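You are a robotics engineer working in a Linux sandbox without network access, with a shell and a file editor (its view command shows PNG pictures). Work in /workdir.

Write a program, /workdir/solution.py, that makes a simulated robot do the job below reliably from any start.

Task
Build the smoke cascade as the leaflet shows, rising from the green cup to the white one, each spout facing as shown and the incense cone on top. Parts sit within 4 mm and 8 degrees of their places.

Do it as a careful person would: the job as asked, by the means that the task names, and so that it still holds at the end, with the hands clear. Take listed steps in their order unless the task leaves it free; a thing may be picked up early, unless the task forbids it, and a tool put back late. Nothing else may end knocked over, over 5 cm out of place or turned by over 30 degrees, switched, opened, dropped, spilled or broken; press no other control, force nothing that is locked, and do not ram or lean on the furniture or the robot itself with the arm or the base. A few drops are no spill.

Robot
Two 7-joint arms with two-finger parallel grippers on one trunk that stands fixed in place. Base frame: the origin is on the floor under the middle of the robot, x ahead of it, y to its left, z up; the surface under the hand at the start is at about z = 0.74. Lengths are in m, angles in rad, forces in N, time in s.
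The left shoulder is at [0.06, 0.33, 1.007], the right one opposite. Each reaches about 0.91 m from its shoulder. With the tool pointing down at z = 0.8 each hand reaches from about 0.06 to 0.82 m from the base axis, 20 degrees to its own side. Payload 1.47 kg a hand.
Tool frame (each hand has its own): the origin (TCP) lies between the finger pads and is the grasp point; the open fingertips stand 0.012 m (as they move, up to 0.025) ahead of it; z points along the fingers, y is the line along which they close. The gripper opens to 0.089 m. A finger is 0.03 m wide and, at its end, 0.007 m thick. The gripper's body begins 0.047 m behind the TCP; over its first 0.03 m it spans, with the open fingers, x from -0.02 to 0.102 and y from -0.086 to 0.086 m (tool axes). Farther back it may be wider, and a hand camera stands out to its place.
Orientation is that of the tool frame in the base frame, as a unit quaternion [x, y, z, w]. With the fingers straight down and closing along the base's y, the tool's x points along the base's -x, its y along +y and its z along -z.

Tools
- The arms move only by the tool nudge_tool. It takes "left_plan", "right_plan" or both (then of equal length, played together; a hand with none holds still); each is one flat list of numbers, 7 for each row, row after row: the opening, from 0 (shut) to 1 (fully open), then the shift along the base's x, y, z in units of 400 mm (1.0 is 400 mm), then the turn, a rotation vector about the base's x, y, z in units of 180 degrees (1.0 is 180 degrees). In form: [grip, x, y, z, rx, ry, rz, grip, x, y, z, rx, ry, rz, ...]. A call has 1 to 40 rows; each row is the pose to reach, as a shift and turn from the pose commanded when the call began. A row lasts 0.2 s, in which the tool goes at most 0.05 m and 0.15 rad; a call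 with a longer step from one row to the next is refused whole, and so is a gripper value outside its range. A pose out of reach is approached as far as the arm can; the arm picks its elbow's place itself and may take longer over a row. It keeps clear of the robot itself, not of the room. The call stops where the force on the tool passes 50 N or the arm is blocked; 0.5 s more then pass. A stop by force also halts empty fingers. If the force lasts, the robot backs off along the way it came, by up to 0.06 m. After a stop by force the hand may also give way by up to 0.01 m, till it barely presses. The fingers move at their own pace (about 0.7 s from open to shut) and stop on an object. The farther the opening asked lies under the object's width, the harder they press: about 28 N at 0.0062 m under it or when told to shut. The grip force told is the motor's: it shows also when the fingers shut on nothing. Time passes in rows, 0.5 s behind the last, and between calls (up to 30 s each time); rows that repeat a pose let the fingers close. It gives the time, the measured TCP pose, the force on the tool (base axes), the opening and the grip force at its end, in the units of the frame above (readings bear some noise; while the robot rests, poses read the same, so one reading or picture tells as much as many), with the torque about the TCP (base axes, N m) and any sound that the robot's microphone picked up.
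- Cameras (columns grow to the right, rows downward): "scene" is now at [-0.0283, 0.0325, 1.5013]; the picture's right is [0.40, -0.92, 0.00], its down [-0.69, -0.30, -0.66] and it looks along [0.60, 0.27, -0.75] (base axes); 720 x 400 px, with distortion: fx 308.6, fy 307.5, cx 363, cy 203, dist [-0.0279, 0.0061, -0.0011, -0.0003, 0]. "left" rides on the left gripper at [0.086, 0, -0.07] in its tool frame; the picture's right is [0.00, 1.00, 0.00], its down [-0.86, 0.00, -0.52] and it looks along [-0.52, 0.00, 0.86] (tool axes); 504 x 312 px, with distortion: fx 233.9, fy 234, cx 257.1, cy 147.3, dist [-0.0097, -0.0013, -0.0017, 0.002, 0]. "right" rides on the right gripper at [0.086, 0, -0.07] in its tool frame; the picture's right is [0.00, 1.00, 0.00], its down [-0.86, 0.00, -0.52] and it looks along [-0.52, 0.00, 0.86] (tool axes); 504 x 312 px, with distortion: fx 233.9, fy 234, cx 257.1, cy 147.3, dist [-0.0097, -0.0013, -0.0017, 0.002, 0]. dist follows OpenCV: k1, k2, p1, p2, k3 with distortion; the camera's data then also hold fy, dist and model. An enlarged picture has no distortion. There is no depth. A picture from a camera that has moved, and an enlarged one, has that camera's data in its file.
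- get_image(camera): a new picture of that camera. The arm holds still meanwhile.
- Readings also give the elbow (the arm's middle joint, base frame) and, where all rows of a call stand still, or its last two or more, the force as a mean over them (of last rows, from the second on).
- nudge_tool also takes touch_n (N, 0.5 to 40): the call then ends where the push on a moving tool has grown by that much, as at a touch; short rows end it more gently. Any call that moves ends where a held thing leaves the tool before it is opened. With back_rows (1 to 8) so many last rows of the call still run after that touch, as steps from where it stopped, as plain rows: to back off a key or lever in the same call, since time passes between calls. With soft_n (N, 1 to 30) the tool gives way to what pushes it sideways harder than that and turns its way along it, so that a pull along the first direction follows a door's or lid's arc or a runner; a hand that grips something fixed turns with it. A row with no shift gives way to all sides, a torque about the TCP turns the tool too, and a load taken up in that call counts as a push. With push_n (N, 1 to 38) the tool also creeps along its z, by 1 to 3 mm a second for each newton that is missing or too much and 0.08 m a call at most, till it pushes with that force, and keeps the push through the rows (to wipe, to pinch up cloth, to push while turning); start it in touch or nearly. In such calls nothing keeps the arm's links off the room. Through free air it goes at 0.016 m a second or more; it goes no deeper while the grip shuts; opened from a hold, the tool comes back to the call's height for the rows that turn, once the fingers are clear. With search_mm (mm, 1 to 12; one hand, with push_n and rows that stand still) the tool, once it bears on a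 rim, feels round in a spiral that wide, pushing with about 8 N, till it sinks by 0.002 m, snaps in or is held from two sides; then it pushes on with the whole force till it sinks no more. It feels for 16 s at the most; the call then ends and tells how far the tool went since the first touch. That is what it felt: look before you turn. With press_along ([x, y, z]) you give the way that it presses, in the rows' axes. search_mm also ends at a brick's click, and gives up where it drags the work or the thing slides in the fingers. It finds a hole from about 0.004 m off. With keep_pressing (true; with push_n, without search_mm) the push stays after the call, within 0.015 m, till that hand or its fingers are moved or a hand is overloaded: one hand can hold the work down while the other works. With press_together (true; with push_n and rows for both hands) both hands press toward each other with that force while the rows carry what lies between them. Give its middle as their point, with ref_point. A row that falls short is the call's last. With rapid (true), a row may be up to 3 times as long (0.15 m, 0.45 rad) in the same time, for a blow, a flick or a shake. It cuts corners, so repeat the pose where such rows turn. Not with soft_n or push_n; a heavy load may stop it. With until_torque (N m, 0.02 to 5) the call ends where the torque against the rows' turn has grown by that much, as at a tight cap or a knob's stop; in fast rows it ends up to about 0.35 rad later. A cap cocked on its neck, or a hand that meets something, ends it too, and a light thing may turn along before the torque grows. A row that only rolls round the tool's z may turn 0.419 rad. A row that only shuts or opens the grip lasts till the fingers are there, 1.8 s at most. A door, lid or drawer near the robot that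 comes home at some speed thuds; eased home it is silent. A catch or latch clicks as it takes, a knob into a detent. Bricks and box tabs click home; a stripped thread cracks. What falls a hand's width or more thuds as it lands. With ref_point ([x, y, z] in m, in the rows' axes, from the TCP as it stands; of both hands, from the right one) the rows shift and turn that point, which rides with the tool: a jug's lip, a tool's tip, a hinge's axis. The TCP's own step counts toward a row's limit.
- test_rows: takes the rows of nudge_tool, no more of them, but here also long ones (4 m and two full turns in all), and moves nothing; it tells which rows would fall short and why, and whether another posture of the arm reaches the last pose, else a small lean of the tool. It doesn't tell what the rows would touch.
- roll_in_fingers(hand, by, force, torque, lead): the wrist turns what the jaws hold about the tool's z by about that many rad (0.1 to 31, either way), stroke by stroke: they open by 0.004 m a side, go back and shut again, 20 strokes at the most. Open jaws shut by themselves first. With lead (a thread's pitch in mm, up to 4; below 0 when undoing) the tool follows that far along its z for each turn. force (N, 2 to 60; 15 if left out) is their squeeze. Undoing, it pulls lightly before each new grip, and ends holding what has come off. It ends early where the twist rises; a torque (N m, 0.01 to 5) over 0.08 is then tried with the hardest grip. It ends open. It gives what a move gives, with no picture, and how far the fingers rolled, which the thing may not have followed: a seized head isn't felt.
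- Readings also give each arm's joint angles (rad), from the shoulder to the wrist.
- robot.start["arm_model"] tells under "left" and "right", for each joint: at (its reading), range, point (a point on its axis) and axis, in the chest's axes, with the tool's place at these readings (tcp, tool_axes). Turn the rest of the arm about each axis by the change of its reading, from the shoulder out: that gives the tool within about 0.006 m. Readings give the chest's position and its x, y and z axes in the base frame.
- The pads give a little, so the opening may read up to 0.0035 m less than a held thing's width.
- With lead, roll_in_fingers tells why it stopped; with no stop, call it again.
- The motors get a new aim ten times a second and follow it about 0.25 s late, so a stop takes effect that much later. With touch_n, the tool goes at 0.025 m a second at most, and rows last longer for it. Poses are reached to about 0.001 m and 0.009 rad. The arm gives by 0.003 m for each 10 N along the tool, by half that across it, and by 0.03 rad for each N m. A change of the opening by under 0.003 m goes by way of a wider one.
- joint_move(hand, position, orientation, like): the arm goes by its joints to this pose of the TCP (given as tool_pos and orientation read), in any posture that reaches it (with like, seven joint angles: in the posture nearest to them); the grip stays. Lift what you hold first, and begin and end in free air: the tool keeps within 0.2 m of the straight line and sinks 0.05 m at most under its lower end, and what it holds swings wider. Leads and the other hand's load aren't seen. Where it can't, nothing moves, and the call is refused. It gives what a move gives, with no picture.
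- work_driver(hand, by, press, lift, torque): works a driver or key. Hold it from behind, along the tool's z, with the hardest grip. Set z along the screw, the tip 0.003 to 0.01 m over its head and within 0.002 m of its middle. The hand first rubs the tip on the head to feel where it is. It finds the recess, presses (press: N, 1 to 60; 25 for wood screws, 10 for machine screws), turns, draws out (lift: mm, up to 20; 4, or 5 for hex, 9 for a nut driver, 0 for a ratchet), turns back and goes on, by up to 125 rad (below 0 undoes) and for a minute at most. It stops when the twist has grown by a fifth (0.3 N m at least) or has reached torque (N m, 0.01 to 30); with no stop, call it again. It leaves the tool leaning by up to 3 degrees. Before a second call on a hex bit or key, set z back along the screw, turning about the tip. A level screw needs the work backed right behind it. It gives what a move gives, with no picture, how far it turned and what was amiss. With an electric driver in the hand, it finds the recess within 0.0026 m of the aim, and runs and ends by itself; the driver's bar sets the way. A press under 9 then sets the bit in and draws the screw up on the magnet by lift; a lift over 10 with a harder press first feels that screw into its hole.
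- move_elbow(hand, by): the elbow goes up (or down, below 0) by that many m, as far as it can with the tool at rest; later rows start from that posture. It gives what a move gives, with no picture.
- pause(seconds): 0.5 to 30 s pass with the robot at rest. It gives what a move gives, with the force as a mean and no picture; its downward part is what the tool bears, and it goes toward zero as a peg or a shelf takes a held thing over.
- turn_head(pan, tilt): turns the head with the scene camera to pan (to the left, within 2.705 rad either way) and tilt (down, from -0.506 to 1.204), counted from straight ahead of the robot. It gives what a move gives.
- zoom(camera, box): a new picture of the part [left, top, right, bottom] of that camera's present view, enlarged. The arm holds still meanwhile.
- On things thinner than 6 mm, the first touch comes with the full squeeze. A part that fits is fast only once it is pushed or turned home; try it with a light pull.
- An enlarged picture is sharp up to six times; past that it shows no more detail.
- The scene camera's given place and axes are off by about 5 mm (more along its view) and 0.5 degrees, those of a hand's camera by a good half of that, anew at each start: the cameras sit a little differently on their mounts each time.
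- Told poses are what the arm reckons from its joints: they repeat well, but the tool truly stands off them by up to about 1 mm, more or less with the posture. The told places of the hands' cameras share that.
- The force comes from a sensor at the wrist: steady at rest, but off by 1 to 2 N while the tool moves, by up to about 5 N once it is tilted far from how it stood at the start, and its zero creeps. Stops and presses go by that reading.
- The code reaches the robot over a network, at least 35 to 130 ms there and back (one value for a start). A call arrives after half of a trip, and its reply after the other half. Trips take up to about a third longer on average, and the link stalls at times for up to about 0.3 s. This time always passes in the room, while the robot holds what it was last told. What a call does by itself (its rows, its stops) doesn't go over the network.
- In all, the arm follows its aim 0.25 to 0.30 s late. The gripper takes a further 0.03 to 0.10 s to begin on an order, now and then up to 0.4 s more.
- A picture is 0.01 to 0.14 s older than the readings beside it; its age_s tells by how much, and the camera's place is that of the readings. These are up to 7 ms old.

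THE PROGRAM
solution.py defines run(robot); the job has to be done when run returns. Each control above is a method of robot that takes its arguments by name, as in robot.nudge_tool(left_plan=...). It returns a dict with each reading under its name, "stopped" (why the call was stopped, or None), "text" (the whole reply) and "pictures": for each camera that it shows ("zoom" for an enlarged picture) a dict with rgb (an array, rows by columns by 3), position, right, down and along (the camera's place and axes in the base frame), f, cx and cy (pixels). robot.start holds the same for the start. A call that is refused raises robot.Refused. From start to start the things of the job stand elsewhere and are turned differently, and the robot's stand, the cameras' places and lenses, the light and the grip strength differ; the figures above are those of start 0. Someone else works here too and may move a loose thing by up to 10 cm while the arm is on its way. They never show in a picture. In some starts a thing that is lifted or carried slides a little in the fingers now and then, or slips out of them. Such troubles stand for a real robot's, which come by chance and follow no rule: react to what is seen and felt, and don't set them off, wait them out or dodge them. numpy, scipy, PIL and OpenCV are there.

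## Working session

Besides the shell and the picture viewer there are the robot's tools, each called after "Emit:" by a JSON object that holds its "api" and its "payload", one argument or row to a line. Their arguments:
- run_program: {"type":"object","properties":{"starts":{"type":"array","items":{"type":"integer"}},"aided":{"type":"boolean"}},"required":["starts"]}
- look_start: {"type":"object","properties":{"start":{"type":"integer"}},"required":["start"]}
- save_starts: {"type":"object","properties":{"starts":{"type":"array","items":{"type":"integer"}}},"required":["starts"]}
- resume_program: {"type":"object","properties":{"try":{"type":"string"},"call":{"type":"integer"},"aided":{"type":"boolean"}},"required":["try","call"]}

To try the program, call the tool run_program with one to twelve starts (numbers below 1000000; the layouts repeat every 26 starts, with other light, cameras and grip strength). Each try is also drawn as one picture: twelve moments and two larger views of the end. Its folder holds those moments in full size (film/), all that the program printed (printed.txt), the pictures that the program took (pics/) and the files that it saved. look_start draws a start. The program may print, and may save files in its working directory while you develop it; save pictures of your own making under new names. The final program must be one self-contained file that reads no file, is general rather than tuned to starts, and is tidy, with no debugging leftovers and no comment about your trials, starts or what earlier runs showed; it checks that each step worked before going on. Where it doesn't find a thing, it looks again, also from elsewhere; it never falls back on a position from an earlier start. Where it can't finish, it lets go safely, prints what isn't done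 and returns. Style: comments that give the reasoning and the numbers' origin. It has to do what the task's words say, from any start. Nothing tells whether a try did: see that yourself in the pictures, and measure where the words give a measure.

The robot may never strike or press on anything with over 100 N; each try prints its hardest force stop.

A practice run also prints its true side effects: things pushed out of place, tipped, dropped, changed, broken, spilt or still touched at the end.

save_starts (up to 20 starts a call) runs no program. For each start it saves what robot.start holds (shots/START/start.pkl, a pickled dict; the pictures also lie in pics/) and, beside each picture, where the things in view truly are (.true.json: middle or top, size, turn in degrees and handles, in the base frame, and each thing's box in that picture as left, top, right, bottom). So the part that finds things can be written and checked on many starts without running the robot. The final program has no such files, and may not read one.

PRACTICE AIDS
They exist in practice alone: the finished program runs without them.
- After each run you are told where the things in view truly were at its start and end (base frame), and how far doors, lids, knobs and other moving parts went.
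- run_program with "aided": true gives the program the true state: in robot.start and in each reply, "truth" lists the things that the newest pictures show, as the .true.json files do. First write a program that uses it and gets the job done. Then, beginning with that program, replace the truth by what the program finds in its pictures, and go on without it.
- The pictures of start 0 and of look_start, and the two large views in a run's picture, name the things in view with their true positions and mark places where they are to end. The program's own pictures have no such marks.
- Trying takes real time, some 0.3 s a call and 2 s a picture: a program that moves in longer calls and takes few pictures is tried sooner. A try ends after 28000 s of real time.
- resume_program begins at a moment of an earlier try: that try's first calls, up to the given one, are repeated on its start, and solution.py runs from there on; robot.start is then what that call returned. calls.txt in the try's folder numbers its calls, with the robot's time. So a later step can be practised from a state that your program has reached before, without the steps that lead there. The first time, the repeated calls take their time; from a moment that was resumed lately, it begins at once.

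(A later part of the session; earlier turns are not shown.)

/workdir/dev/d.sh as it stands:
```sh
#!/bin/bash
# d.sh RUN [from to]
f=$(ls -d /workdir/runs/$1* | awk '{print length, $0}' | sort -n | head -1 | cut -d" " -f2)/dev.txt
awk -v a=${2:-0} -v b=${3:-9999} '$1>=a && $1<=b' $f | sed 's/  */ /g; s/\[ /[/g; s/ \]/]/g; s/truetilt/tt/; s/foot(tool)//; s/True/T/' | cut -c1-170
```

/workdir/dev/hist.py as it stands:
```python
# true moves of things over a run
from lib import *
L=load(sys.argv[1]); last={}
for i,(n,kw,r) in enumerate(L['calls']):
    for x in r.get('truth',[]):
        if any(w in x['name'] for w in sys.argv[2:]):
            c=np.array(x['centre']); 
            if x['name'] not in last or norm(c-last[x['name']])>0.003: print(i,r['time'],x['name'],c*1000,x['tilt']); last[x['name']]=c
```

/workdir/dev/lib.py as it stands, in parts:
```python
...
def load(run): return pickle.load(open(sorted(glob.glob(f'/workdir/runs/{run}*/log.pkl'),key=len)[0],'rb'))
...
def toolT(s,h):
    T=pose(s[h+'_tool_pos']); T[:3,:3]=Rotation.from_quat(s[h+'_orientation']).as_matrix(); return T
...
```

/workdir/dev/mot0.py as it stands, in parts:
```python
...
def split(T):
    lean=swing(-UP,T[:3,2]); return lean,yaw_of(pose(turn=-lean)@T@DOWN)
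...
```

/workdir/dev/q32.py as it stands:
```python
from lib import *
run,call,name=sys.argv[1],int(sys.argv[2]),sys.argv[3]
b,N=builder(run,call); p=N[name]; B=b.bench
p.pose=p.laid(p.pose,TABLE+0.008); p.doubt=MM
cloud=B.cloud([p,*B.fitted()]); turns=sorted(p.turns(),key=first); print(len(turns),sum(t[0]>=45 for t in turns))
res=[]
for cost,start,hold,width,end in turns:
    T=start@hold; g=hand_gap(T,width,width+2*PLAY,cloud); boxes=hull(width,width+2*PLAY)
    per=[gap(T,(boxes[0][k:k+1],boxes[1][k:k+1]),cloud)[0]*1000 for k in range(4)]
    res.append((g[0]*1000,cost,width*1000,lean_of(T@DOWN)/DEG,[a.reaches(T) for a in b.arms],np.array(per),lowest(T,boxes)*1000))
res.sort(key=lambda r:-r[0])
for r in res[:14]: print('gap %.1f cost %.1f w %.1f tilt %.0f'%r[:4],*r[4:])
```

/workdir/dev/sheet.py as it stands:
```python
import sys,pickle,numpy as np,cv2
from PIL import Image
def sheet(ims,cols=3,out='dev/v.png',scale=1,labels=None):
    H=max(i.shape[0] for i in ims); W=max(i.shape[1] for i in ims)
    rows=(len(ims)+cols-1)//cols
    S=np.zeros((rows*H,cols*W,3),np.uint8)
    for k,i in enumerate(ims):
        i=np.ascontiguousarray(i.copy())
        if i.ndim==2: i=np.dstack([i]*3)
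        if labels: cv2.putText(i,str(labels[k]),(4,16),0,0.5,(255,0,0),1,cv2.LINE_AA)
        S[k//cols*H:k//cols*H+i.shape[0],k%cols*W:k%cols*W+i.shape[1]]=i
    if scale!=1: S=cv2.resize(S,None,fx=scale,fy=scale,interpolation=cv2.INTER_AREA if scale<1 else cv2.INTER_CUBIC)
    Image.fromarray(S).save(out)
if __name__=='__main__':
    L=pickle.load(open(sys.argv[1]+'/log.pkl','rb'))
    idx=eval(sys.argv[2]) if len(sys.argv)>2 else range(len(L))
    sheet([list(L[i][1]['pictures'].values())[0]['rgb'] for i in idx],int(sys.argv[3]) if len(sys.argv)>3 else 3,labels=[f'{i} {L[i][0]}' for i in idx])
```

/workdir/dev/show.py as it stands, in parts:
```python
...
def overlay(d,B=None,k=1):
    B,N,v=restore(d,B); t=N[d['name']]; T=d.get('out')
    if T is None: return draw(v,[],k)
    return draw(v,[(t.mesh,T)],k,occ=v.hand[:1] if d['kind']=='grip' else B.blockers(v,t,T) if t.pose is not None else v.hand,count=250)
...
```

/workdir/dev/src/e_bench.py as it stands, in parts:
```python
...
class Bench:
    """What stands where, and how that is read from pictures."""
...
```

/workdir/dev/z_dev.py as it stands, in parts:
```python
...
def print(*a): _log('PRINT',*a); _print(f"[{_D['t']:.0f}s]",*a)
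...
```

```bash
cd /workdir/dev; cp final_v3.py ../solution.py; ./d.sh 058_start155 520 800 | grep -E "PLAN|PRINT|DROP|STOP|pin |lower|find" | cut -c1-125 | uniq | head -30; echo; ./d.sh 058_start157 380 680 | grep -E "PLAN|PRINT|DROP|STOP|pin |find" | cut -c1-125 | head -34;  ./d.sh 058_start157 1630 1660 | cut -c1-200; python3 hist.py 058_start157 "longest" | tail -3
```

```text
 544.7 #367 PLAN collar left c0.0 w24 tilt0 post[130.6 -1.4] 0.2s
 555.5 #374 lower 25.0 left -0.6 F[-0.2, 0.6, 0.9] side[-0.1 0.4]
 564.5 #380 DROP collar at [479.6 90.3 875.7] basin 111.94397464245318
 564.5 #380 PRINT Trying again: dropped.
 566.1 #382 v83 find collar T 4.3s lean153 err [-3. -4.9 4.5] -0.0 tt 0
 574.8 #386 v84 pin collar T 5.6s lean0 up0.0 err [-0.4 -1. 0.7] -0.0 tt 0 176:0.64 176:0.65 0:0.95 0:0.95 165:0.68 0:0.94 16
 585.4 #390 PLAN collar left c0.1 w24 tilt0 post[187.3 1.9] 0.2s
 594.2 #395 lower 25.0 left -0.4 F[0.0, 0.9, 1.2] side[-0.3 0.3]
 617.3 #416 PLAN incense cone left c0.8 w15 tilt0 post[112.1 2.] 0.5s
 627.0 #422 lower 25.0 left -0.3 F[-0.2, 0.7, 0.7] side[0.3 -0.3]
 635.8 #428 DROP incense cone at [549. -19.6 856.1] basin 97.56341496596109
 635.8 #428 PRINT Trying again: dropped.
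 637.5 #430 v94 find incense cone T 23.2s lean40 err [-1.9 -0.5 4.1] -0.0 tt 104
 653.8 #434 v97 pin incense cone T 5.0s lean102 up8.0 err [0.2 -0.5 0.2] 0.0 tt 104 54:0.58 100:0.75 102:0.80 98:0.68 102:0.8
 653.8 #434 PLAN incense cone NONE 5.2s
 653.8 #434 PLAN incense cone NONE 6.4s
 653.8 #434 PRINT Trying again: no room can be made to get at the incense cone.
 669.4 #438 v101 pin incense cone T 7.3s lean101 up8.0 err [0.1 -1. 0.2] 0.0 tt 104 101:0.79 95:0.61 101:0.79 96:0.61 96:0.61
 669.4 #438 PLAN incense cone NONE 3.1s
 669.4 #438 PLAN incense cone NONE 7.1s
 669.4 #438 PRINT Trying again: no room can be made to get at the incense cone.
 685.7 #442 v105 pin incense cone T 7.0s lean102 up8.0 err [0.2 -0.6 0.2] -0.0 tt 104 102:0.81 102:0.81 101:0.81 63:0.59 99:0
 685.7 #442 PLAN incense cone NONE 3.6s
 685.7 #442 PLAN incense cone NONE 4.7s
 685.7 #442 PRINT Trying again: no room can be made to get at the incense cone.
 701.9 #446 v109 pin incense cone T 4.1s lean101 up8.0 err [-0.1 -0.7 0.2] 0.0 tt 104 101:0.80 101:0.81 101:0.80 95:0.60 98:0
 701.9 #446 PLAN incense cone NONE 4.0s
 701.9 #446 PLAN incense cone NONE 3.0s
 701.9 #446 PRINT Trying again: no room can be made to get at the incense cone.
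 717.7 #450 v113 pin incense cone T 3.8s lean101 up8.0 err [0.2 -0.8 0.2] -0.0 tt 104 101:0.78 95:0.65 101:0.77 20:0.48 52:0.

 392.2 #256 v59 find longest stem False 13.5s 
 412.8 #258 v60 find longest stem False 15.4s 
 431.9 #265 v64 find longest stem T 15.5s lean91 
 457.9 #270 v65 pin longest stem False 2.2s lean89 up0.0 114:0.08 91:0.35 89:0.35 64:0.15 42:0.14 69:0.17 31:0.16 89:0.35 59:
 463.5 #272 v67 find longest stem False 16.0s 
 480.0 #274 v68 find longest stem T 17.9s lean44 err [-0.4 2.2 7.2] 6.1 tt 34
 501.7 #278 v71 pin longest stem False 10.8s lean54 up30.5 err [-11.4 -4.3 10.2] -6.9 tt 34 54:0.43 90:0.17 84:0.37 72:0.37 8
 512.0 #280 v73 find longest stem T 10.8s lean87 
 526.1 #284 v74 pin longest stem False 4.0s lean90 up-9.0 90:0.47 90:0.39 90:0.37 70:0.23 63:0.24 90:0.46 90:0.46 90:0.44 90:
 533.6 #286 v76 find longest stem False 2.7s 
 540.4 #288 v77 find longest stem False 3.8s 
 547.4 #290 v78 find longest stem False 11.6s 
 555.4 #292 v79 find longest stem T 4.8s lean83 
 565.1 #296 v80 pin longest stem False 4.0s lean96 up-10.2 96:0.17 61:0.14 31:0.13 92:0.14 60:0.14 80:0.15 89:0.05 99:0.16 32
 570.9 #298 v82 find longest stem False 3.7s 
 576.0 #300 v83 find longest stem False 3.2s 
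 581.6 #302 v84 find longest stem False 6.1s 
 586.4 #304 v85 find longest stem False 3.6s 
 591.9 #306 v86 find longest stem False 4.9s 
 598.8 #308 v87 find longest stem False 6.3s 
 611.8 #312 v88 find longest stem False 7.7s 
 625.0 #316 v89 find longest stem False 21.1s 
 643.4 #320 v90 find longest stem False 8.4s 
 657.1 #324 v91 find longest stem False 2.0s 
 664.4 #328 v92 find longest stem False 1.7s 
 664.4 #328 PRINT Trying again: the longest stem is not to be seen.
 672.7 #332 v93 pin longest stem False 3.1s lean94 up-15.6 83:0.15 87:0.19 89:0.19 87:0.19 73:0.12 94:0.19 93:0.18 103:0.12 9
 677.0 #334 v95 find longest stem False 1.5s 
1640.8 #651 lower 25.0 left 0.4 F[0.3, 0.4, -1.1] side[-0.2 0.1]
1650.5 #656 MOVEFAIL [492. -140.7 875.4 -126.5 73. 56.3] [480. -136.6 860. -141.7 50.8 21.2] [-2.204, -1.089, 1.864, 1.812, -1.655, -1.651, 3.06] (np.float64(0.1928376254
1650.5 #656 PRINT Trying again: the right arm: it fell short.
1650.5 #656 STATE
1653.4 #658 MOVEFAIL [480. -136.6 1067. -169.4 60.7 0.] [479.5 -137.1 863.7 -142. 51. 20.9] [-2.196, -1.084, 1.854, 1.812, -1.665, -1.651, 3.067] (np.float64(0.1554843586
1653.4 #658 PRINT Trying again: the right arm: it fell short.
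1653.4 #658 STATE
1656.2 #660 MOVEFAIL [479.5 -137.1 1067. -169.4 60.8 0.] [478.8 -138.1 867.3 -142.5 50.9 19.9] [-2.183, -1.075, 1.84, 1.824, -1.67, -1.646, 3.063] (np.float64(0.156003466
1656.2 #660 PRINT Stopped: the right arm: it fell short.
661 1659.3 longest stem [ 478. -121.  815.] 31
662 1661.7 longest stem [ 478. -120.  796.] 31
663 1662.9 longest stem [ 445. -141.  746.] 90
```

```bash
cd /workdir/dev; cat > q37.py <<'E'
from lib import *
for f in sorted(glob.glob('/workdir/runs/*/log.pkl')):
    n=int(f.split('/')[-2][:3])
    if n<36: continue
    L=pickle.load(open(f,'rb')); out=[]
    for s in('left','right'):
        J=np.array([r[s+'_joint angles'] for _,_,r in L['calls'] if s+'_joint angles' in r])[20:]
        if len(J) and (J[:,5].min()<-0.3 or abs(J[:,6]).max()>2.95): out.append(f"{s} J6min {J[:,5].min():.2f} n{(J[:,5]<-0.3).sum()} J7max {abs(J[:,6]).max():.2f} J1max {abs(J[:,0]).max():.2f}")
    if out: print(f.split('/')[-2],*out)
L=load('058_start157')
for i,(n,kw,r) in enumerate(L['calls']):
    if i>618 and 'right_joint angles' in r and n!='zoom': T=toolT(r,'right'); print(i,n,np.array(r['right_joint angles']),T[:3,3],T[:3,2])
E
python3 q37.py 2>&1 | cut -c1-150 | tail -62;  ./d.sh 058_start157 1600 1641 | cut -c1-150
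```

```text
042_start54 left J6min -0.81 n6 J7max 2.73 J1max 1.28
042_start55 right J6min -0.47 n5 J7max 2.57 J1max 2.15
052_start131 right J6min -0.32 n2 J7max 2.48 J1max 2.42
055_start137 right J6min -0.32 n2 J7max 2.31 J1max 1.26
058_start153 right J6min -0.70 n10 J7max 2.56 J1max 1.85
058_start155 right J6min -1.03 n6 J7max 1.93 J1max 1.59
058_start156 left J6min -0.84 n9 J7max 2.48 J1max 1.79
058_start157 right J6min -1.66 n23 J7max 3.07 J1max 2.31
619 nudge_tool [ 0.73  0.64 -0.09  1.15  0.05  1.35  2.21] [0.56 0.07 0.97] [ 0.  0. -1.]
621 nudge_tool [ 0.39 -0.99 -0.62  2.24 -0.52  1.77  0.67] [ 0.26 -0.52  1.09] [-0.   -0.01 -1.  ]
622 joint_move [ 0.39 -0.99 -0.62  2.24 -0.52  1.77  0.67] [ 0.26 -0.52  1.09] [-0. -0. -1.]
623 nudge_tool [ 0.39 -0.99 -0.62  2.24 -0.52  1.77  0.67] [ 0.26 -0.52  1.09] [-0. -0. -1.]
625 nudge_tool [ 0.39 -0.99 -0.62  2.24 -0.52  1.77  0.67] [ 0.26 -0.52  1.09] [-0. -0. -1.]
626 nudge_tool [ 0.39 -0.99 -0.62  2.24 -0.52  1.77  0.67] [ 0.26 -0.52  1.09] [-0. -0. -1.]
627 nudge_tool [ 0.39 -0.99 -0.62  2.24 -0.52  1.77  0.67] [ 0.26 -0.52  1.09] [-0. -0. -1.]
629 nudge_tool [ 0.39 -0.99 -0.62  2.24 -0.52  1.77  0.67] [ 0.26 -0.52  1.09] [-0. -0. -1.]
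630 nudge_tool [ 0.39 -0.99 -0.62  2.24 -0.52  1.77  0.67] [ 0.26 -0.52  1.09] [-0. -0. -1.]
631 nudge_tool [ 0.39 -0.99 -0.62  2.24 -0.52  1.77  0.67] [ 0.26 -0.52  1.09] [-0. -0. -1.]
632 nudge_tool [ 0.39 -0.99 -0.62  2.24 -0.52  1.77  0.67] [ 0.26 -0.52  1.09] [-0. -0. -1.]
633 nudge_tool [ 0.39 -0.99 -0.62  2.24 -0.52  1.77  0.67] [ 0.26 -0.52  1.09] [-0. -0. -1.]
634 nudge_tool [ 0.39 -0.99 -0.62  2.24 -0.52  1.77  0.67] [ 0.26 -0.52  1.09] [-0. -0. -1.]
635 nudge_tool [ 0.39 -0.99 -0.62  2.24 -0.52  1.77  0.67] [ 0.26 -0.52  1.09] [-0. -0. -1.]
636 nudge_tool [ 0.39 -0.99 -0.62  2.24 -0.52  1.77  0.67] [ 0.26 -0.52  1.09] [-0. -0. -1.]
637 nudge_tool [ 0.39 -0.99 -0.62  2.24 -0.52  1.77  0.67] [ 0.26 -0.52  1.09] [-0. -0. -1.]
638 nudge_tool [ 0.39 -0.99 -0.62  2.24 -0.52  1.77  0.67] [ 0.26 -0.52  1.09] [-0. -0. -1.]
639 nudge_tool [ 0.39 -0.99 -0.62  2.24 -0.52  1.77  0.67] [ 0.26 -0.52  1.09] [-0. -0. -1.]
640 nudge_tool [ 0.39 -0.99 -0.62  2.24 -0.52  1.77  0.67] [ 0.26 -0.52  1.09] [-0. -0. -1.]
642 nudge_tool [ 0.39 -0.99 -0.62  2.24 -0.52  1.77  0.67] [ 0.26 -0.52  1.09] [-0. -0. -1.]
644 nudge_tool [ 0.39 -0.99 -0.62  2.24 -0.52  1.77  0.67] [ 0.26 -0.52  1.09] [-0. -0. -1.]
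645 nudge_tool [ 0.39 -0.99 -0.62  2.24 -0.52  1.77  0.67] [ 0.26 -0.52  1.09] [-0. -0. -1.]
646 joint_move [ 0.02 -0.03 -0.02  1.78 -0.    1.4   0.  ] [ 0.53 -0.33  1.07] [-0.01 -0.   -1.  ]
647 nudge_tool [-1.31 -0.61  1.83  2.8  -0.38 -0.55  1.  ] [ 0.45 -0.12  0.81] [ 0.66  0.12 -0.74]
649 nudge_tool [-1.39 -0.69  1.94  2.78 -0.34 -0.62  1.03] [ 0.45 -0.12  0.79] [ 0.66  0.12 -0.74]
650 nudge_tool [-1.47 -0.79  2.05  2.76 -0.31 -0.69  1.07] [ 0.45 -0.12  0.77] [ 0.66  0.12 -0.74]
651 nudge_tool [-1.48 -0.78  2.04  2.75 -0.32 -0.69  1.07] [ 0.45 -0.12  0.77] [ 0.66  0.12 -0.74]
652 nudge_tool [-1.38 -0.67  1.92  2.78 -0.35 -0.6   1.02] [ 0.45 -0.12  0.8 ] [ 0.66  0.12 -0.74]
653 nudge_tool [-1.26 -0.56  1.77  2.8  -0.38 -0.5   0.97] [ 0.45 -0.12  0.82] [ 0.66  0.12 -0.74]
654 nudge_tool [-2.2  -1.09  1.87  1.81 -1.66 -1.65  3.06] [ 0.48 -0.14  0.86] [-0.09  0.53 -0.85]
655 pause [-2.2  -1.09  1.86  1.81 -1.66 -1.65  3.06] [ 0.48 -0.14  0.86] [-0.09  0.53 -0.85]
656 nudge_tool [-2.2  -1.08  1.85  1.81 -1.67 -1.65  3.07] [ 0.48 -0.14  0.86] [-0.09  0.52 -0.85]
657 pause [-2.2  -1.08  1.85  1.81 -1.67 -1.65  3.07] [ 0.48 -0.14  0.86] [-0.09  0.52 -0.85]
658 nudge_tool [-2.18 -1.07  1.84  1.82 -1.67 -1.65  3.06] [ 0.48 -0.14  0.87] [-0.08  0.51 -0.86]
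659 pause [-2.18 -1.07  1.84  1.82 -1.67 -1.65  3.06] [ 0.48 -0.14  0.87] [-0.08  0.51 -0.86]
660 nudge_tool [-2.22 -1.12  1.86  1.78 -1.63 -1.65  3.06] [ 0.49 -0.14  0.85] [-0.07  0.51 -0.86]
661 nudge_tool [-2.25 -1.12  1.94  1.78 -1.64 -1.59  3.04] [ 0.49 -0.14  0.83] [-0.08  0.51 -0.85]
662 nudge_tool [-2.31 -1.05  2.07  1.78 -1.7  -1.47  3.03] [ 0.49 -0.14  0.81] [-0.08  0.51 -0.85]
663 nudge_tool [-2.31 -1.05  2.07  1.78 -1.7  -1.47  3.03] [ 0.49 -0.14  0.81] [-0.08  0.51 -0.85]
664 nudge_tool [-2.22 -1.12  1.86  1.77 -1.63 -1.66  3.07] [ 0.49 -0.14  0.85] [-0.08  0.51 -0.85]
665 nudge_tool [-2.22 -1.12  1.86  1.77 -1.63 -1.65  3.07] [ 0.49 -0.14  0.85] [-0.08  0.51 -0.85]
666 pause [-2.22 -1.12  1.86  1.77 -1.63 -1.65  3.07] [ 0.49 -0.14  0.85] [-0.08  0.51 -0.85]
667 nudge_tool [-2.21 -1.11  1.84  1.78 -1.64 -1.66  3.06] [ 0.49 -0.14  0.86] [-0.07  0.51 -0.86]
668 pause [-2.21 -1.11  1.84  1.78 -1.64 -1.66  3.07] [ 0.49 -0.14  0.86] [-0.07  0.51 -0.86]
669 nudge_tool [-2.21 -1.08  1.85  1.79 -1.66 -1.65  3.06] [ 0.49 -0.14  0.87] [-0.07  0.52 -0.85]
670 pause [-2.21 -1.08  1.85  1.78 -1.66 -1.66  3.06] [ 0.49 -0.14  0.87] [-0.07  0.52 -0.85]
1608.9 #637 lower 30.0 left 9.8 F[0.8, -0.4, 0.4] touch side[-0.1 -0.1]
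1619.2 #644 v241 pin longest stem T 2.6s lean90 up0.0 err [0.3 0.9 0.] 0.2 tt 90 50:0.31 89:0.85 91:0.85 62:0.35 91:0.85 89:0.85 61:0.32 60:0.34 94:0.
1619.2 #644 PLAN longest stem right c7.4 w12 tilt-42 post[50.3 0.7] -> [480. -120.] tilt48 lean0 3.6s
1640.8 #651 lower 25.0 left 0.4 F[0.3, 0.4, -1.1] side[-0.2 0.1]
```

```bash
cd /workdir/dev; export OMP_NUM_THREADS=1 OPENBLAS_NUM_THREADS=1; cat > q28.py <<'E'
from show import *
ims=[]; labs=[]
for r,ks in (('058_start155',(97,98)),('058_start157',(59,68,71,72))):
    V=load(r)['vis']
    for k in ks:
        im=overlay(V[k],Bench(),1); ims.append(cv2.resize(im,(504,int(504*im.shape[0]/im.shape[1])),interpolation=cv2.INTER_AREA)); labs.append(f'{r[-3:]} {k}')
sheet(ims,3,'/workdir/dev/v.png',labels=labs)
E
python3 q28.py; python3 q32.py 058_start155 434 "incense cone" | head -5; ./d.sh 058_start155 718 800 | grep -E "PLAN|PRINT|pin |find" | cut -c1-110 | uniq | head -20;  ./d.sh 058_start157 1445 1610 | grep -E "PLAN|PRINT|pin " | cut -c1-130 | head
```

```text
2594 2594
gap -1.7 cost 53.4 w 37.4 tilt 32 [np.True_, np.True_] [-1.68  1.46 15.48 25.48] 6.327733212294295
gap -1.9 cost 51.9 w 37.4 tilt 16 [np.True_, np.True_] [-1.87  0.69 18.45 28.45] 7.044074880894757
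gap -1.9 cost 51.9 w 37.4 tilt 16 [np.True_, np.True_] [-1.92  0.69 18.45 28.45] 7.0290675895728905
gap -2.3 cost 51.4 w 37.4 tilt 0 [np.True_, np.True_] [-2.31  0.21 15.69 25.69] 8.185225408307574
 733.2 #454 v117 pin incense cone T 8.5s lean102 up8.0 err [-0. -0.5 0.2] -0.0 tt 104 102:0.81 99:0.73 102:0.8
 733.2 #454 PLAN incense cone NONE 3.4s
 733.2 #454 PLAN incense cone left c80.4 w30 tilt16 post[105.2 1.2] -> [396.3 17.5] tilt16 lean102 8.1s
 733.2 #454 PLAN incense cone left c80.4 w30 tilt16 post[105.2 1.2] -> [396.3 17.5] tilt16 lean102 6.4s
 733.2 #454 PLAN incense cone left c80.4 w30 tilt16 post[105.2 1.2] -> [396.3 17.5] tilt16 lean102 4.7s
 733.2 #454 PLAN incense cone left c80.4 w30 tilt16 post[105.2 1.2] -> [396.3 17.5] tilt16 lean102 5.1s
 733.2 #454 PLAN incense cone left c80.4 w30 tilt16 post[105.2 1.2] -> [396.3 17.5] tilt16 lean102 5.2s
 733.2 #454 PLAN incense cone left c80.4 w30 tilt16 post[105.2 1.2] -> [396.3 17.5] tilt16 lean102 6.6s
 733.2 #454 PLAN incense cone left c80.4 w30 tilt16 post[105.2 1.2] -> [396.3 17.5] tilt16 lean102 5.6s
 733.2 #454 PLAN incense cone left c80.4 w30 tilt16 post[105.2 1.2] -> [396.3 17.5] tilt16 lean102 5.0s
 733.2 #454 PLAN incense cone NONE 2.5s
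 733.2 #454 PLAN incense cone left c80.4 w30 tilt16 post[105.2 1.2] -> [396.3 17.5] tilt16 lean102 5.2s
 733.2 #454 PLAN collar left c0.0 w24 tilt0 post[107.2 2.] -> [400. -0.] tilt0 lean0 12.2s
 792.3 #472 v122 pin incense cone T 3.7s lean101 up8.0 err [0.1 -0.7 0.2] -0.0 tt 104 101:0.75 101:0.76 96:0.6
 792.3 #472 PLAN incense cone NONE 2.5s
 792.3 #472 PLAN incense cone NONE 3.4s
 792.3 #472 PRINT Trying again: no room can be made to get at the incense cone.
1445.2 #593 PRINT Trying again: the longest stem is not to be seen.
1459.5 #597 v224 pin longest stem False 3.6s lean17 up-11.7 38:0.18 30:0.28 58:0.08 17:0.41 60:0.07 26:0.17 24:0.21 63:0.09 69:0.0
1577.3 #625 v239 pin longest stem T 7.3s lean35 up8.0 err [0. 2. 0.] -3.2 tt 34 35:0.59 113:0.43 84:0.36 35:0.59 88:0.40 94:0.23 5
1577.3 #625 PLAN longest stem left c51.8 w13 tilt16 post[110.2 -1.1] -> [514.2 -113.7] tilt16 lean35 3.9s
```

View /workdir/dev/v.png

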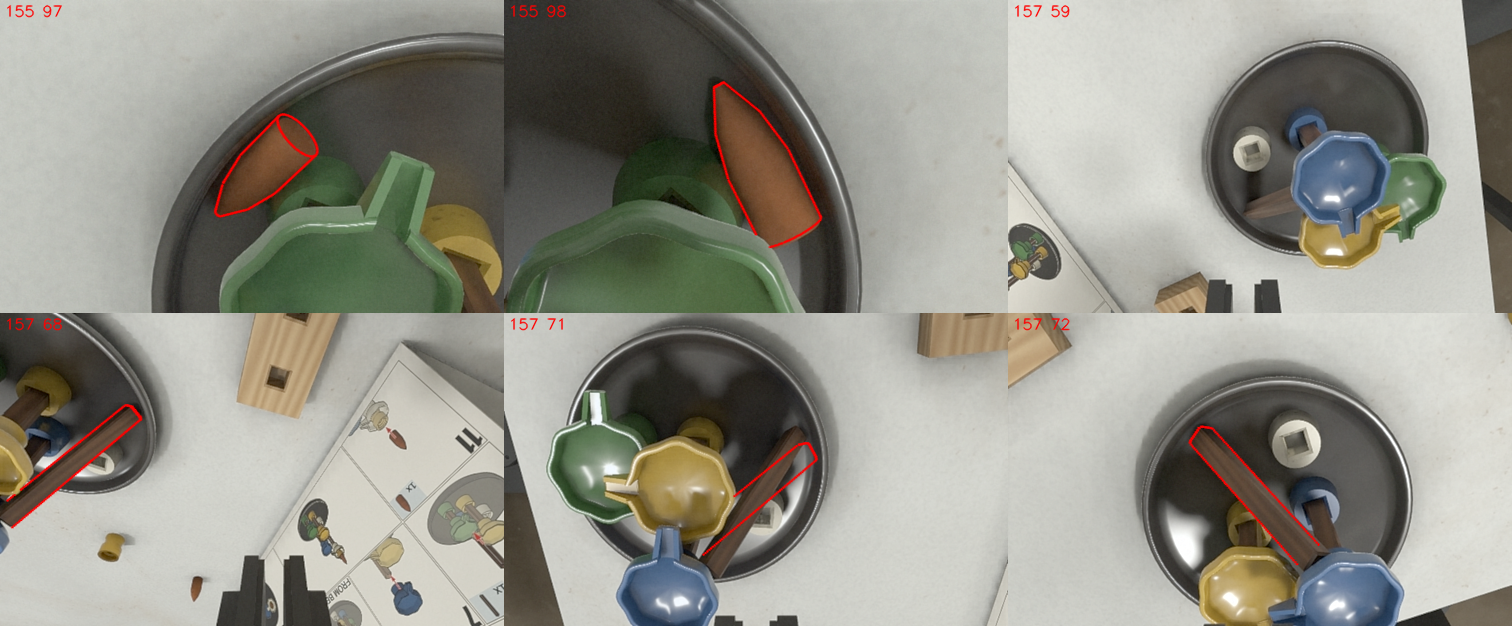

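```bash
cd /workdir; cmp solution.py dev/final_v3.py && echo same; wc solution.py; ls; ls dev/src; wc -l dev/src/*
```

```text
same
  2229  15777 116553 solution.py
__pycache__
dev
pics
runs
shots
solution.py
start0
a_geo.py
b_models.py
c_vision.py
d_arm.py
e_bench.py
f_job.py
   228 dev/src/a_geo.py
   113 dev/src/b_models.py
   223 dev/src/c_vision.py
   270 dev/src/d_arm.py
   571 dev/src/e_bench.py
   826 dev/src/f_job.py
  2231 total
```

```bash
cd /workdir/dev; cat src/a_geo.py src/b_models.py
```

```text
"""Builds the smoke cascade: four stems and cups in the basin, then the collar and the cone.

The cameras give no depth, but each thing has a known shape and rests on a known level. So it is
found by laying the outline of its model on the edges of a picture: roughly from the head, then
to a millimetre or two from the hand that is to work there. A part is looked at before it is
taken, between the fingers and after it is let go, and it is felt home by the force at the wrist.
What has been moved or dropped is sought, stood up if need be, and fitted anew.

Lengths are in m and angles in rad, unless they are marked otherwise. A pose is a 4 x 4 matrix.
A thing's own frame has its origin under its middle, on the face that it stands on, and z up.
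"""

import collections
import contextlib
import copy
import itertools
import operator

import cv2
import numpy as np
from scipy.spatial import cKDTree
from scipy.spatial.transform import Rotation

MM = 0.001
DEG = np.pi / 180
UP = np.array([0.0, 0.0, 1.0])
first, second = operator.itemgetter(0), operator.itemgetter(1)


# ---------------------------------------------------------------- poses

def pose(shift=(0, 0, 0), turn=(0, 0, 0)):
    """A pose from a position and a rotation vector."""
    T = np.eye(4)
    T[:3, :3] = cv2.Rodrigues(np.array(turn, float))[0]
    T[:3, 3] = shift
    return T


def upright(x, y, z, yaw=0.0):
    return pose((x, y, z), (0, 0, yaw))


def inv(T):
    back = np.eye(4)
    back[:3, :3] = T[:3, :3].T
    back[:3, 3] = -T[:3, :3].T @ T[:3, 3]
    return back


def apply(T, points):
    return np.asarray(points) @ T[:3, :3].T + T[:3, 3]


def shifted(T, by):
    T = T.copy()
    T[:3, 3] += by
    return T


def turned(T, turn, about):
    """T turned by a rotation vector about a point, both in the base frame."""
    return pose(about, turn) @ pose(-np.asarray(about)) @ T


def turn_between(A, B):
    """The rotation vector, in base axes, that takes A's orientation to B's."""
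    return Rotation.from_matrix(B[:3, :3] @ A[:3, :3].T).as_rotvec()


def apart(A, B):
    """The distance and the angle between two poses."""
    return np.array([norm((A - B)[:3, 3]), norm(turn_between(A, B))])


def swing(a, b):
    """The shortest rotation vector that takes direction a to direction b."""
    axis = np.cross(a, b)
    return unit(axis) * np.arctan2(norm(axis), np.dot(a, b))


def yaw_of(T):
    return np.arctan2(T[1, 0] - T[0, 1], T[0, 0] + T[1, 1])


def lean_of(T):
    return np.arccos(np.clip(T[2, 2], -1, 1))


def stands(T):
    return lean_of(T) < DEG


def wrap(angle, period=2 * np.pi):
    return (angle + period / 2) % period - period / 2


def norm(v):
    return np.linalg.norm(v, axis=-1)


def unit(v):
    return v / np.maximum(norm(v), 1e-12)[..., None]


def grid(*axes):
    return np.stack(np.meshgrid(*axes, indexing="ij"), -1).reshape(-1, len(axes))


def level_grid(reach, step):
    steps = np.arange(-round(reach / step), round(reach / step) + 1) * step
    return grid(steps, steps, [0.0])


def ball(centre, radius):
    """Six points that span a ball."""
    return centre + np.vstack([np.eye(3), -np.eye(3)]) * radius


# ---------------------------------------------------------------- meshes

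class Mesh:
    """Skins stretched over stacks of rings, and lines drawn on them (all given in mm). An edge
    whose faces meet at more than sharp degrees is a crease, which shows from every side."""

    def __init__(self, stacks, lines=(), sharp=60):
        vertices, faces, count = [], [], 0
        for stack in stacks:
            stack = np.array(stack, float)
            index = count + np.arange(stack[..., 0].size).reshape(stack.shape[:2])
            a, b = index[:-1], np.roll(index, -1, 1)[:-1]
            d, c = index[1:], np.roll(index, -1, 1)[1:]
            faces += [np.stack(t, -1).reshape(-1, 3) for t in ((a, b, c), (a, c, d))]
            vertices.append(stack.reshape(-1, 3))
            count += index.size
        lines = np.array(lines, float).reshape(-1, 3)
        self.V = np.vstack(vertices + [lines]) * MM
        self.F = np.vstack(faces)
        self.lines = count + np.arange(len(lines)).reshape(-1, 2)
        corners = self.V[self.F]
        cross = np.cross(corners[:, 1] - corners[:, 0], corners[:, 2] - corners[:, 0])
        self.normal = cross / np.maximum(norm(cross), 1e-30)[:, None]
        self.centre = corners.mean(1)
        # After sorting, the two faces that share an edge follow each other.
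        ends = np.sort(self.F[:, [0, 1, 1, 2, 2, 0]].reshape(-1, 2), 1)
        order = np.lexsort(ends.T)
        pair = np.flatnonzero((ends[order[1:]] == ends[order[:-1]]).all(1))
        self.edges = ends[order[pair]]
        self.sides = np.stack([order[pair] // 3, order[pair + 1] // 3], 1)
        self.crease = self.normal[self.sides].prod(1).sum(1) < np.cos(sharp * DEG)

    def moved(self, T):
        mesh = copy.copy(self)
        mesh.V, mesh.centre = apply(T, self.V), apply(T, self.centre)
        mesh.normal = self.normal @ T[:3, :3].T
        return mesh

    def facing(self, eye):
        return ((eye - self.centre) * self.normal).sum(1) > 0

    def hides(self, eye, points):
        """Which of the points this mesh covers as seen from eye (all in its own frame). A face
        has to be 0.4 mm nearer than a point, so that it doesn't hide its own edges."""
        front = self.facing(eye)
        a, b, c = (self.V[self.F[front, k]] - eye for k in range(3))
        rays = points - eye
        hit = np.ones((len(rays), len(a)), bool)
        for p, q in ((a, b), (b, c), (c, a)):
            hit &= rays @ np.cross(p, q).T <= 0
        ray, face = np.nonzero(hit)
        normal = self.normal[front][face]
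        share = (normal * a[face]).sum(1) / ((normal * rays[ray]).sum(1) - 1e-15)
        hidden = np.zeros(len(rays), bool)
        hidden[ray[(share > 0) & ((1 - share) * norm(rays[ray]) > 0.4 * MM)]] = True
        return hidden

    def cloud(self, spacing):
        """Points about spacing apart on the skin, the face that it stands on left out."""
        faces = self.V[self.F[self.centre[:, 2] > 0.1 * MM]]
        cuts = np.ceil(norm(faces - np.roll(faces, 1, 1)).max(1) / spacing).astype(int)
        points = []
        for n in np.unique(cuts):
            shares = np.array([(i, j, n - i - j) for i in range(n + 1) for j in range(n + 1 - i)])
            points.append((shares / n @ faces[cuts == n]).reshape(-1, 3))
        points = np.vstack(points)
        return points[np.unique(np.round(points / spacing), axis=0, return_index=True)[1]]


def circle(radius, z, n=32, x=0.0, y=0.0, lobes=0.0):
    """A ring; lobes is the depth of the eight scallops of a cup's rim, as a share of radius."""
    a = np.arange(n) * 2 * np.pi / n
    r = max(radius, 0.01) * (1 - lobes * (1 - np.cos(8 * a)) / 2)
    return np.stack([x + r * np.cos(a), y + r * np.sin(a), np.full(n, float(z))], 1)


def square(half, z, n=32, x=0.0, y=0.0):
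    ring = circle(1, 0, n)
    return ring / np.abs(ring).max(1, keepdims=True) * half + [x, y, z]


def oblong(a, b, z, cut=0.01, steps=2):
    """A ring of half sides a and b whose corners are cut, or with more steps rounded."""
    t = (np.arange(4)[:, None] + np.linspace(0, 1, steps)).ravel() * np.pi / 2
    sx, sy = np.repeat([1, -1, -1, 1], steps), np.repeat([1, 1, -1, -1], steps)
    return np.stack([sx * (a - cut) + cut * np.cos(t), sy * (b - cut) + cut * np.sin(t),
                     np.full(len(t), float(z))], 1)


def capped(rings):
    """A stack of rings with both ends closed."""
    def shrunk(ring):
        return ring.mean(0) + (ring - ring.mean(0)) * 1e-3

    rings = [np.array(ring, float) for ring in rings]
    return [shrunk(rings[0])] + rings + [shrunk(rings[-1])]


def block(x0, x1, y0, y1, z0, z1):
    return capped([[(x0, y0, z), (x1, y0, z), (x1, y1, z), (x0, y1, z)] for z in (z0, z1)])


def lathe(profile, n=32):
    """The stack of a round body, from its profile as (radius, height)."""
    return [circle(r, z, n) for r, z in profile]


def loop(points):
    return list(zip(points, np.roll(points, -1, 0)))


# ---------------------------------------------------------------- the kit

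TABLE = 0.74                    # the height of the work surface, from the robot's description

# All sizes of the kit are in mm, measured in enlarged pictures of it.
STEM_FOOT = 8.0                 # a stem's foot over the table, in the holder as in the basin
BASIN_FLOOR = 8.0
SOCKET_TOP = 28.0               # the mouths of the basin's sockets
CUP_DEPTH = 11.0                # how far a stem enters a cup's foot
CUP_RIM = 32.3
COLLAR_SEAT = 18.0              # where the collar's foot rests in the white cup
COLLAR_TOP = 27.3
POCKET_FLOOR = 21.3             # where the cone's foot rests in the collar
SLOTS = (-69, -23, 23, 69)      # the holes along the holder
BOARD_FACE = np.array([-0.866, 0, 0.5])     # the leaflet's board leans back by 30 degrees

# The leaflet's steps, lowest tier first: the stem and its length, its socket in the basin's frame,
# the cup and its radius, and the way its spout faces in that frame. Each of the upper three spouts
# points at the cup below it.
Tier = collections.namedtuple("Tier", "stem length socket cup radius spout")
TIERS = (Tier("shortest", 50, (44, -18), "green", 29.0, -90 * DEG),
         Tier("short", 74, (0, -18), "yellow", 27.2, 0.0),
         Tier("long", 98, (0, 26), "blue", 25.4, -90 * DEG),
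         Tier("longest", 122, (-44, 26), "white", 23.6, 0.0))


def basin_mesh():
    """A dish with four round sockets, each with a square hole that widens at its mouth."""
    dish = lathe([(0, 0), (80, 0), (84, 8), (87, 18.5), (86.4, 19.9), (85, 20.5), (83.6, 19.9),
                  (83, 18.5), (79, 10.5), (75, BASIN_FLOOR), (0, BASIN_FLOOR)], 48)
    sockets = [[circle(15.7, BASIN_FLOOR, 32, x, y), circle(14.15, SOCKET_TOP, 32, x, y),
                square(8, SOCKET_TOP, 32, x, y), square(6.2, SOCKET_TOP - 2, 32, x, y),
                square(6.2, STEM_FOOT, 32, x, y)] for x, y in (tier.socket for tier in TIERS)]
    return Mesh([dish] + sockets, sharp=40)


def holder_mesh():
    """A wooden block with the mouths of its four holes drawn on top."""
    mouths = [line for x in SLOTS for line in loop(oblong(8, 8, 24.01)[::2] + [x, 0, 0])]
    return Mesh([block(-95, 95, -25, 25, 0, 24)], mouths)


def leaflet_mesh():
    """A 420 x 300 board with the frames of its pictures, which show better than its own edge."""
    def on_board(y, up, out):
        return (0, y, 3) + up * np.cross((0, 1, 0), BOARD_FACE) + out * BOARD_FACE

    corners = (-210, 0), (-210, 300), (210, 300), (210, 0)
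    board = capped([[on_board(y, up, out) for y, up in corners] for out in (-4, 0)])
    frames = [((-200, up), (200, up)) for up in (7, 94.5, 182, 270)]
    frames += [((y, 94.5 if y in (-120, 40) else 7), (y, 270)) for y in range(-200, 201, 80)]
    return Mesh([board], [on_board(y, up, 0.1) for line in frames for y, up in line])


def stem_mesh(length):
    """A bar 12 mm square, with all edges bevelled by 1.2 mm."""
    rings = (oblong(4.8, 4.8, 0), oblong(6, 6, 1.2, 1.2),
             oblong(6, 6, length - 1.2, 1.2), oblong(4.8, 4.8, length))
    return Mesh([capped(rings)], loop(rings[1]) + loop(rings[2]))


def cup_mesh(R):
    """A scalloped bowl of radius R on a foot with a square hole; its spout points along x."""
    def gutter(x, half, low, high):
        side = [(half, low), (half, high), (half - 2.5, high), (half - 2.5, low + 1.9)]
        return [(x, y, z) for y, z in side] + [(x, -y, z) for y, z in side[::-1]]

    n = 48
    foot = [circle(0, CUP_DEPTH, n), square(6.2, CUP_DEPTH, n), square(6.2, 2, n),
            square(8, 0, n), circle(13.1, 0, n), circle(13.1, 12, n)]
    # Radius, height and the share of the scallops' depth: up the outside and down the inside.
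    wall = [(R - 3.5, 19.3, 0.4), (R - 0.3, 24, 0.83), (R, CUP_RIM - 1.1, 1),
            (R - 0.33, CUP_RIM - 0.33, 1), (R - 1.1, CUP_RIM, 1), (R - 1.9, CUP_RIM, 1),
            (R - 2.67, CUP_RIM - 0.33, 1), (R - 3, CUP_RIM - 1.1, 1), (R - 4, 25, 0.6),
            (R - 8, 20, 0), (0, 16, 0)]
    bowl = [circle(r, z, n, lobes=0.07 * share) for r, z, share in wall]
    spout = capped([gutter(R - 3, 6.5, 21.5, 31.35), gutter(R + 11, 5.05, 21.25, 25.2)])
    return Mesh([foot + bowl, spout])


def collar_mesh():
    """A waisted brass sleeve with the cone's pocket on top."""
    return Mesh([lathe([(0, 0), (11.2, 0), (11.2, 2.4), (9.85, 4.2), (9.85, 12.2), (12.05, 15.1),
                        (12.05, COLLAR_TOP), (9.4, COLLAR_TOP), (8.25, COLLAR_TOP - 1.3),
                        (8.25, POCKET_FLOOR), (2.95, POCKET_FLOOR), (2.95, 1)])], sharp=45)


def cone_mesh():
    return Mesh([lathe([(0, 0), (7.53, 0), (7.53, 17.2), (5.5, 27.5), (1.2, 36.6), (0, 36.6)])])


def fingertip(width):
    """How far ahead of the TCP the fingers end. They swing on links 55 mm long, which gives
    the 12 to 25 mm of the robot's description."""
    return np.sqrt(0.055 ** 2 - (width / 2 - 0.009) ** 2) - 0.0305


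def finger_mesh(width, linkage=False):
    """Both fingers in the tool frame, as the hand's camera shows them: the pad, its plate, the
    bar that backs it and, where it only matters what they hide, a block for the linkage."""
    def plate(half, z0, z1, y0, y1, corner):
        x, z, _ = oblong(half, (z1 - z0) / 2, 0, corner, 5).T
        return capped([np.stack([x, np.full(len(x), y), (z0 + z1) / 2 - z], 1) for y in (y0, y1)])

    face, tip = width / 2 / MM, fingertip(width) / MM
    finger = [plate(15.3, tip - 38, tip - 1, face + 0.08, face + 2, 5),
              plate(15.35, tip - 40, tip, face + 2, face + 6.9, 3.5),
              plate(7.4, tip - 50, tip - 8.2, face + 6.9, face + 13.8, 5.5)]
    if linkage:
        finger.append(block(-15, 15, face + 3, face + 45, -80, tip - 34))
    return Mesh(finger + [np.array(stack) * [-1, -1, 1] for stack in finger])
```

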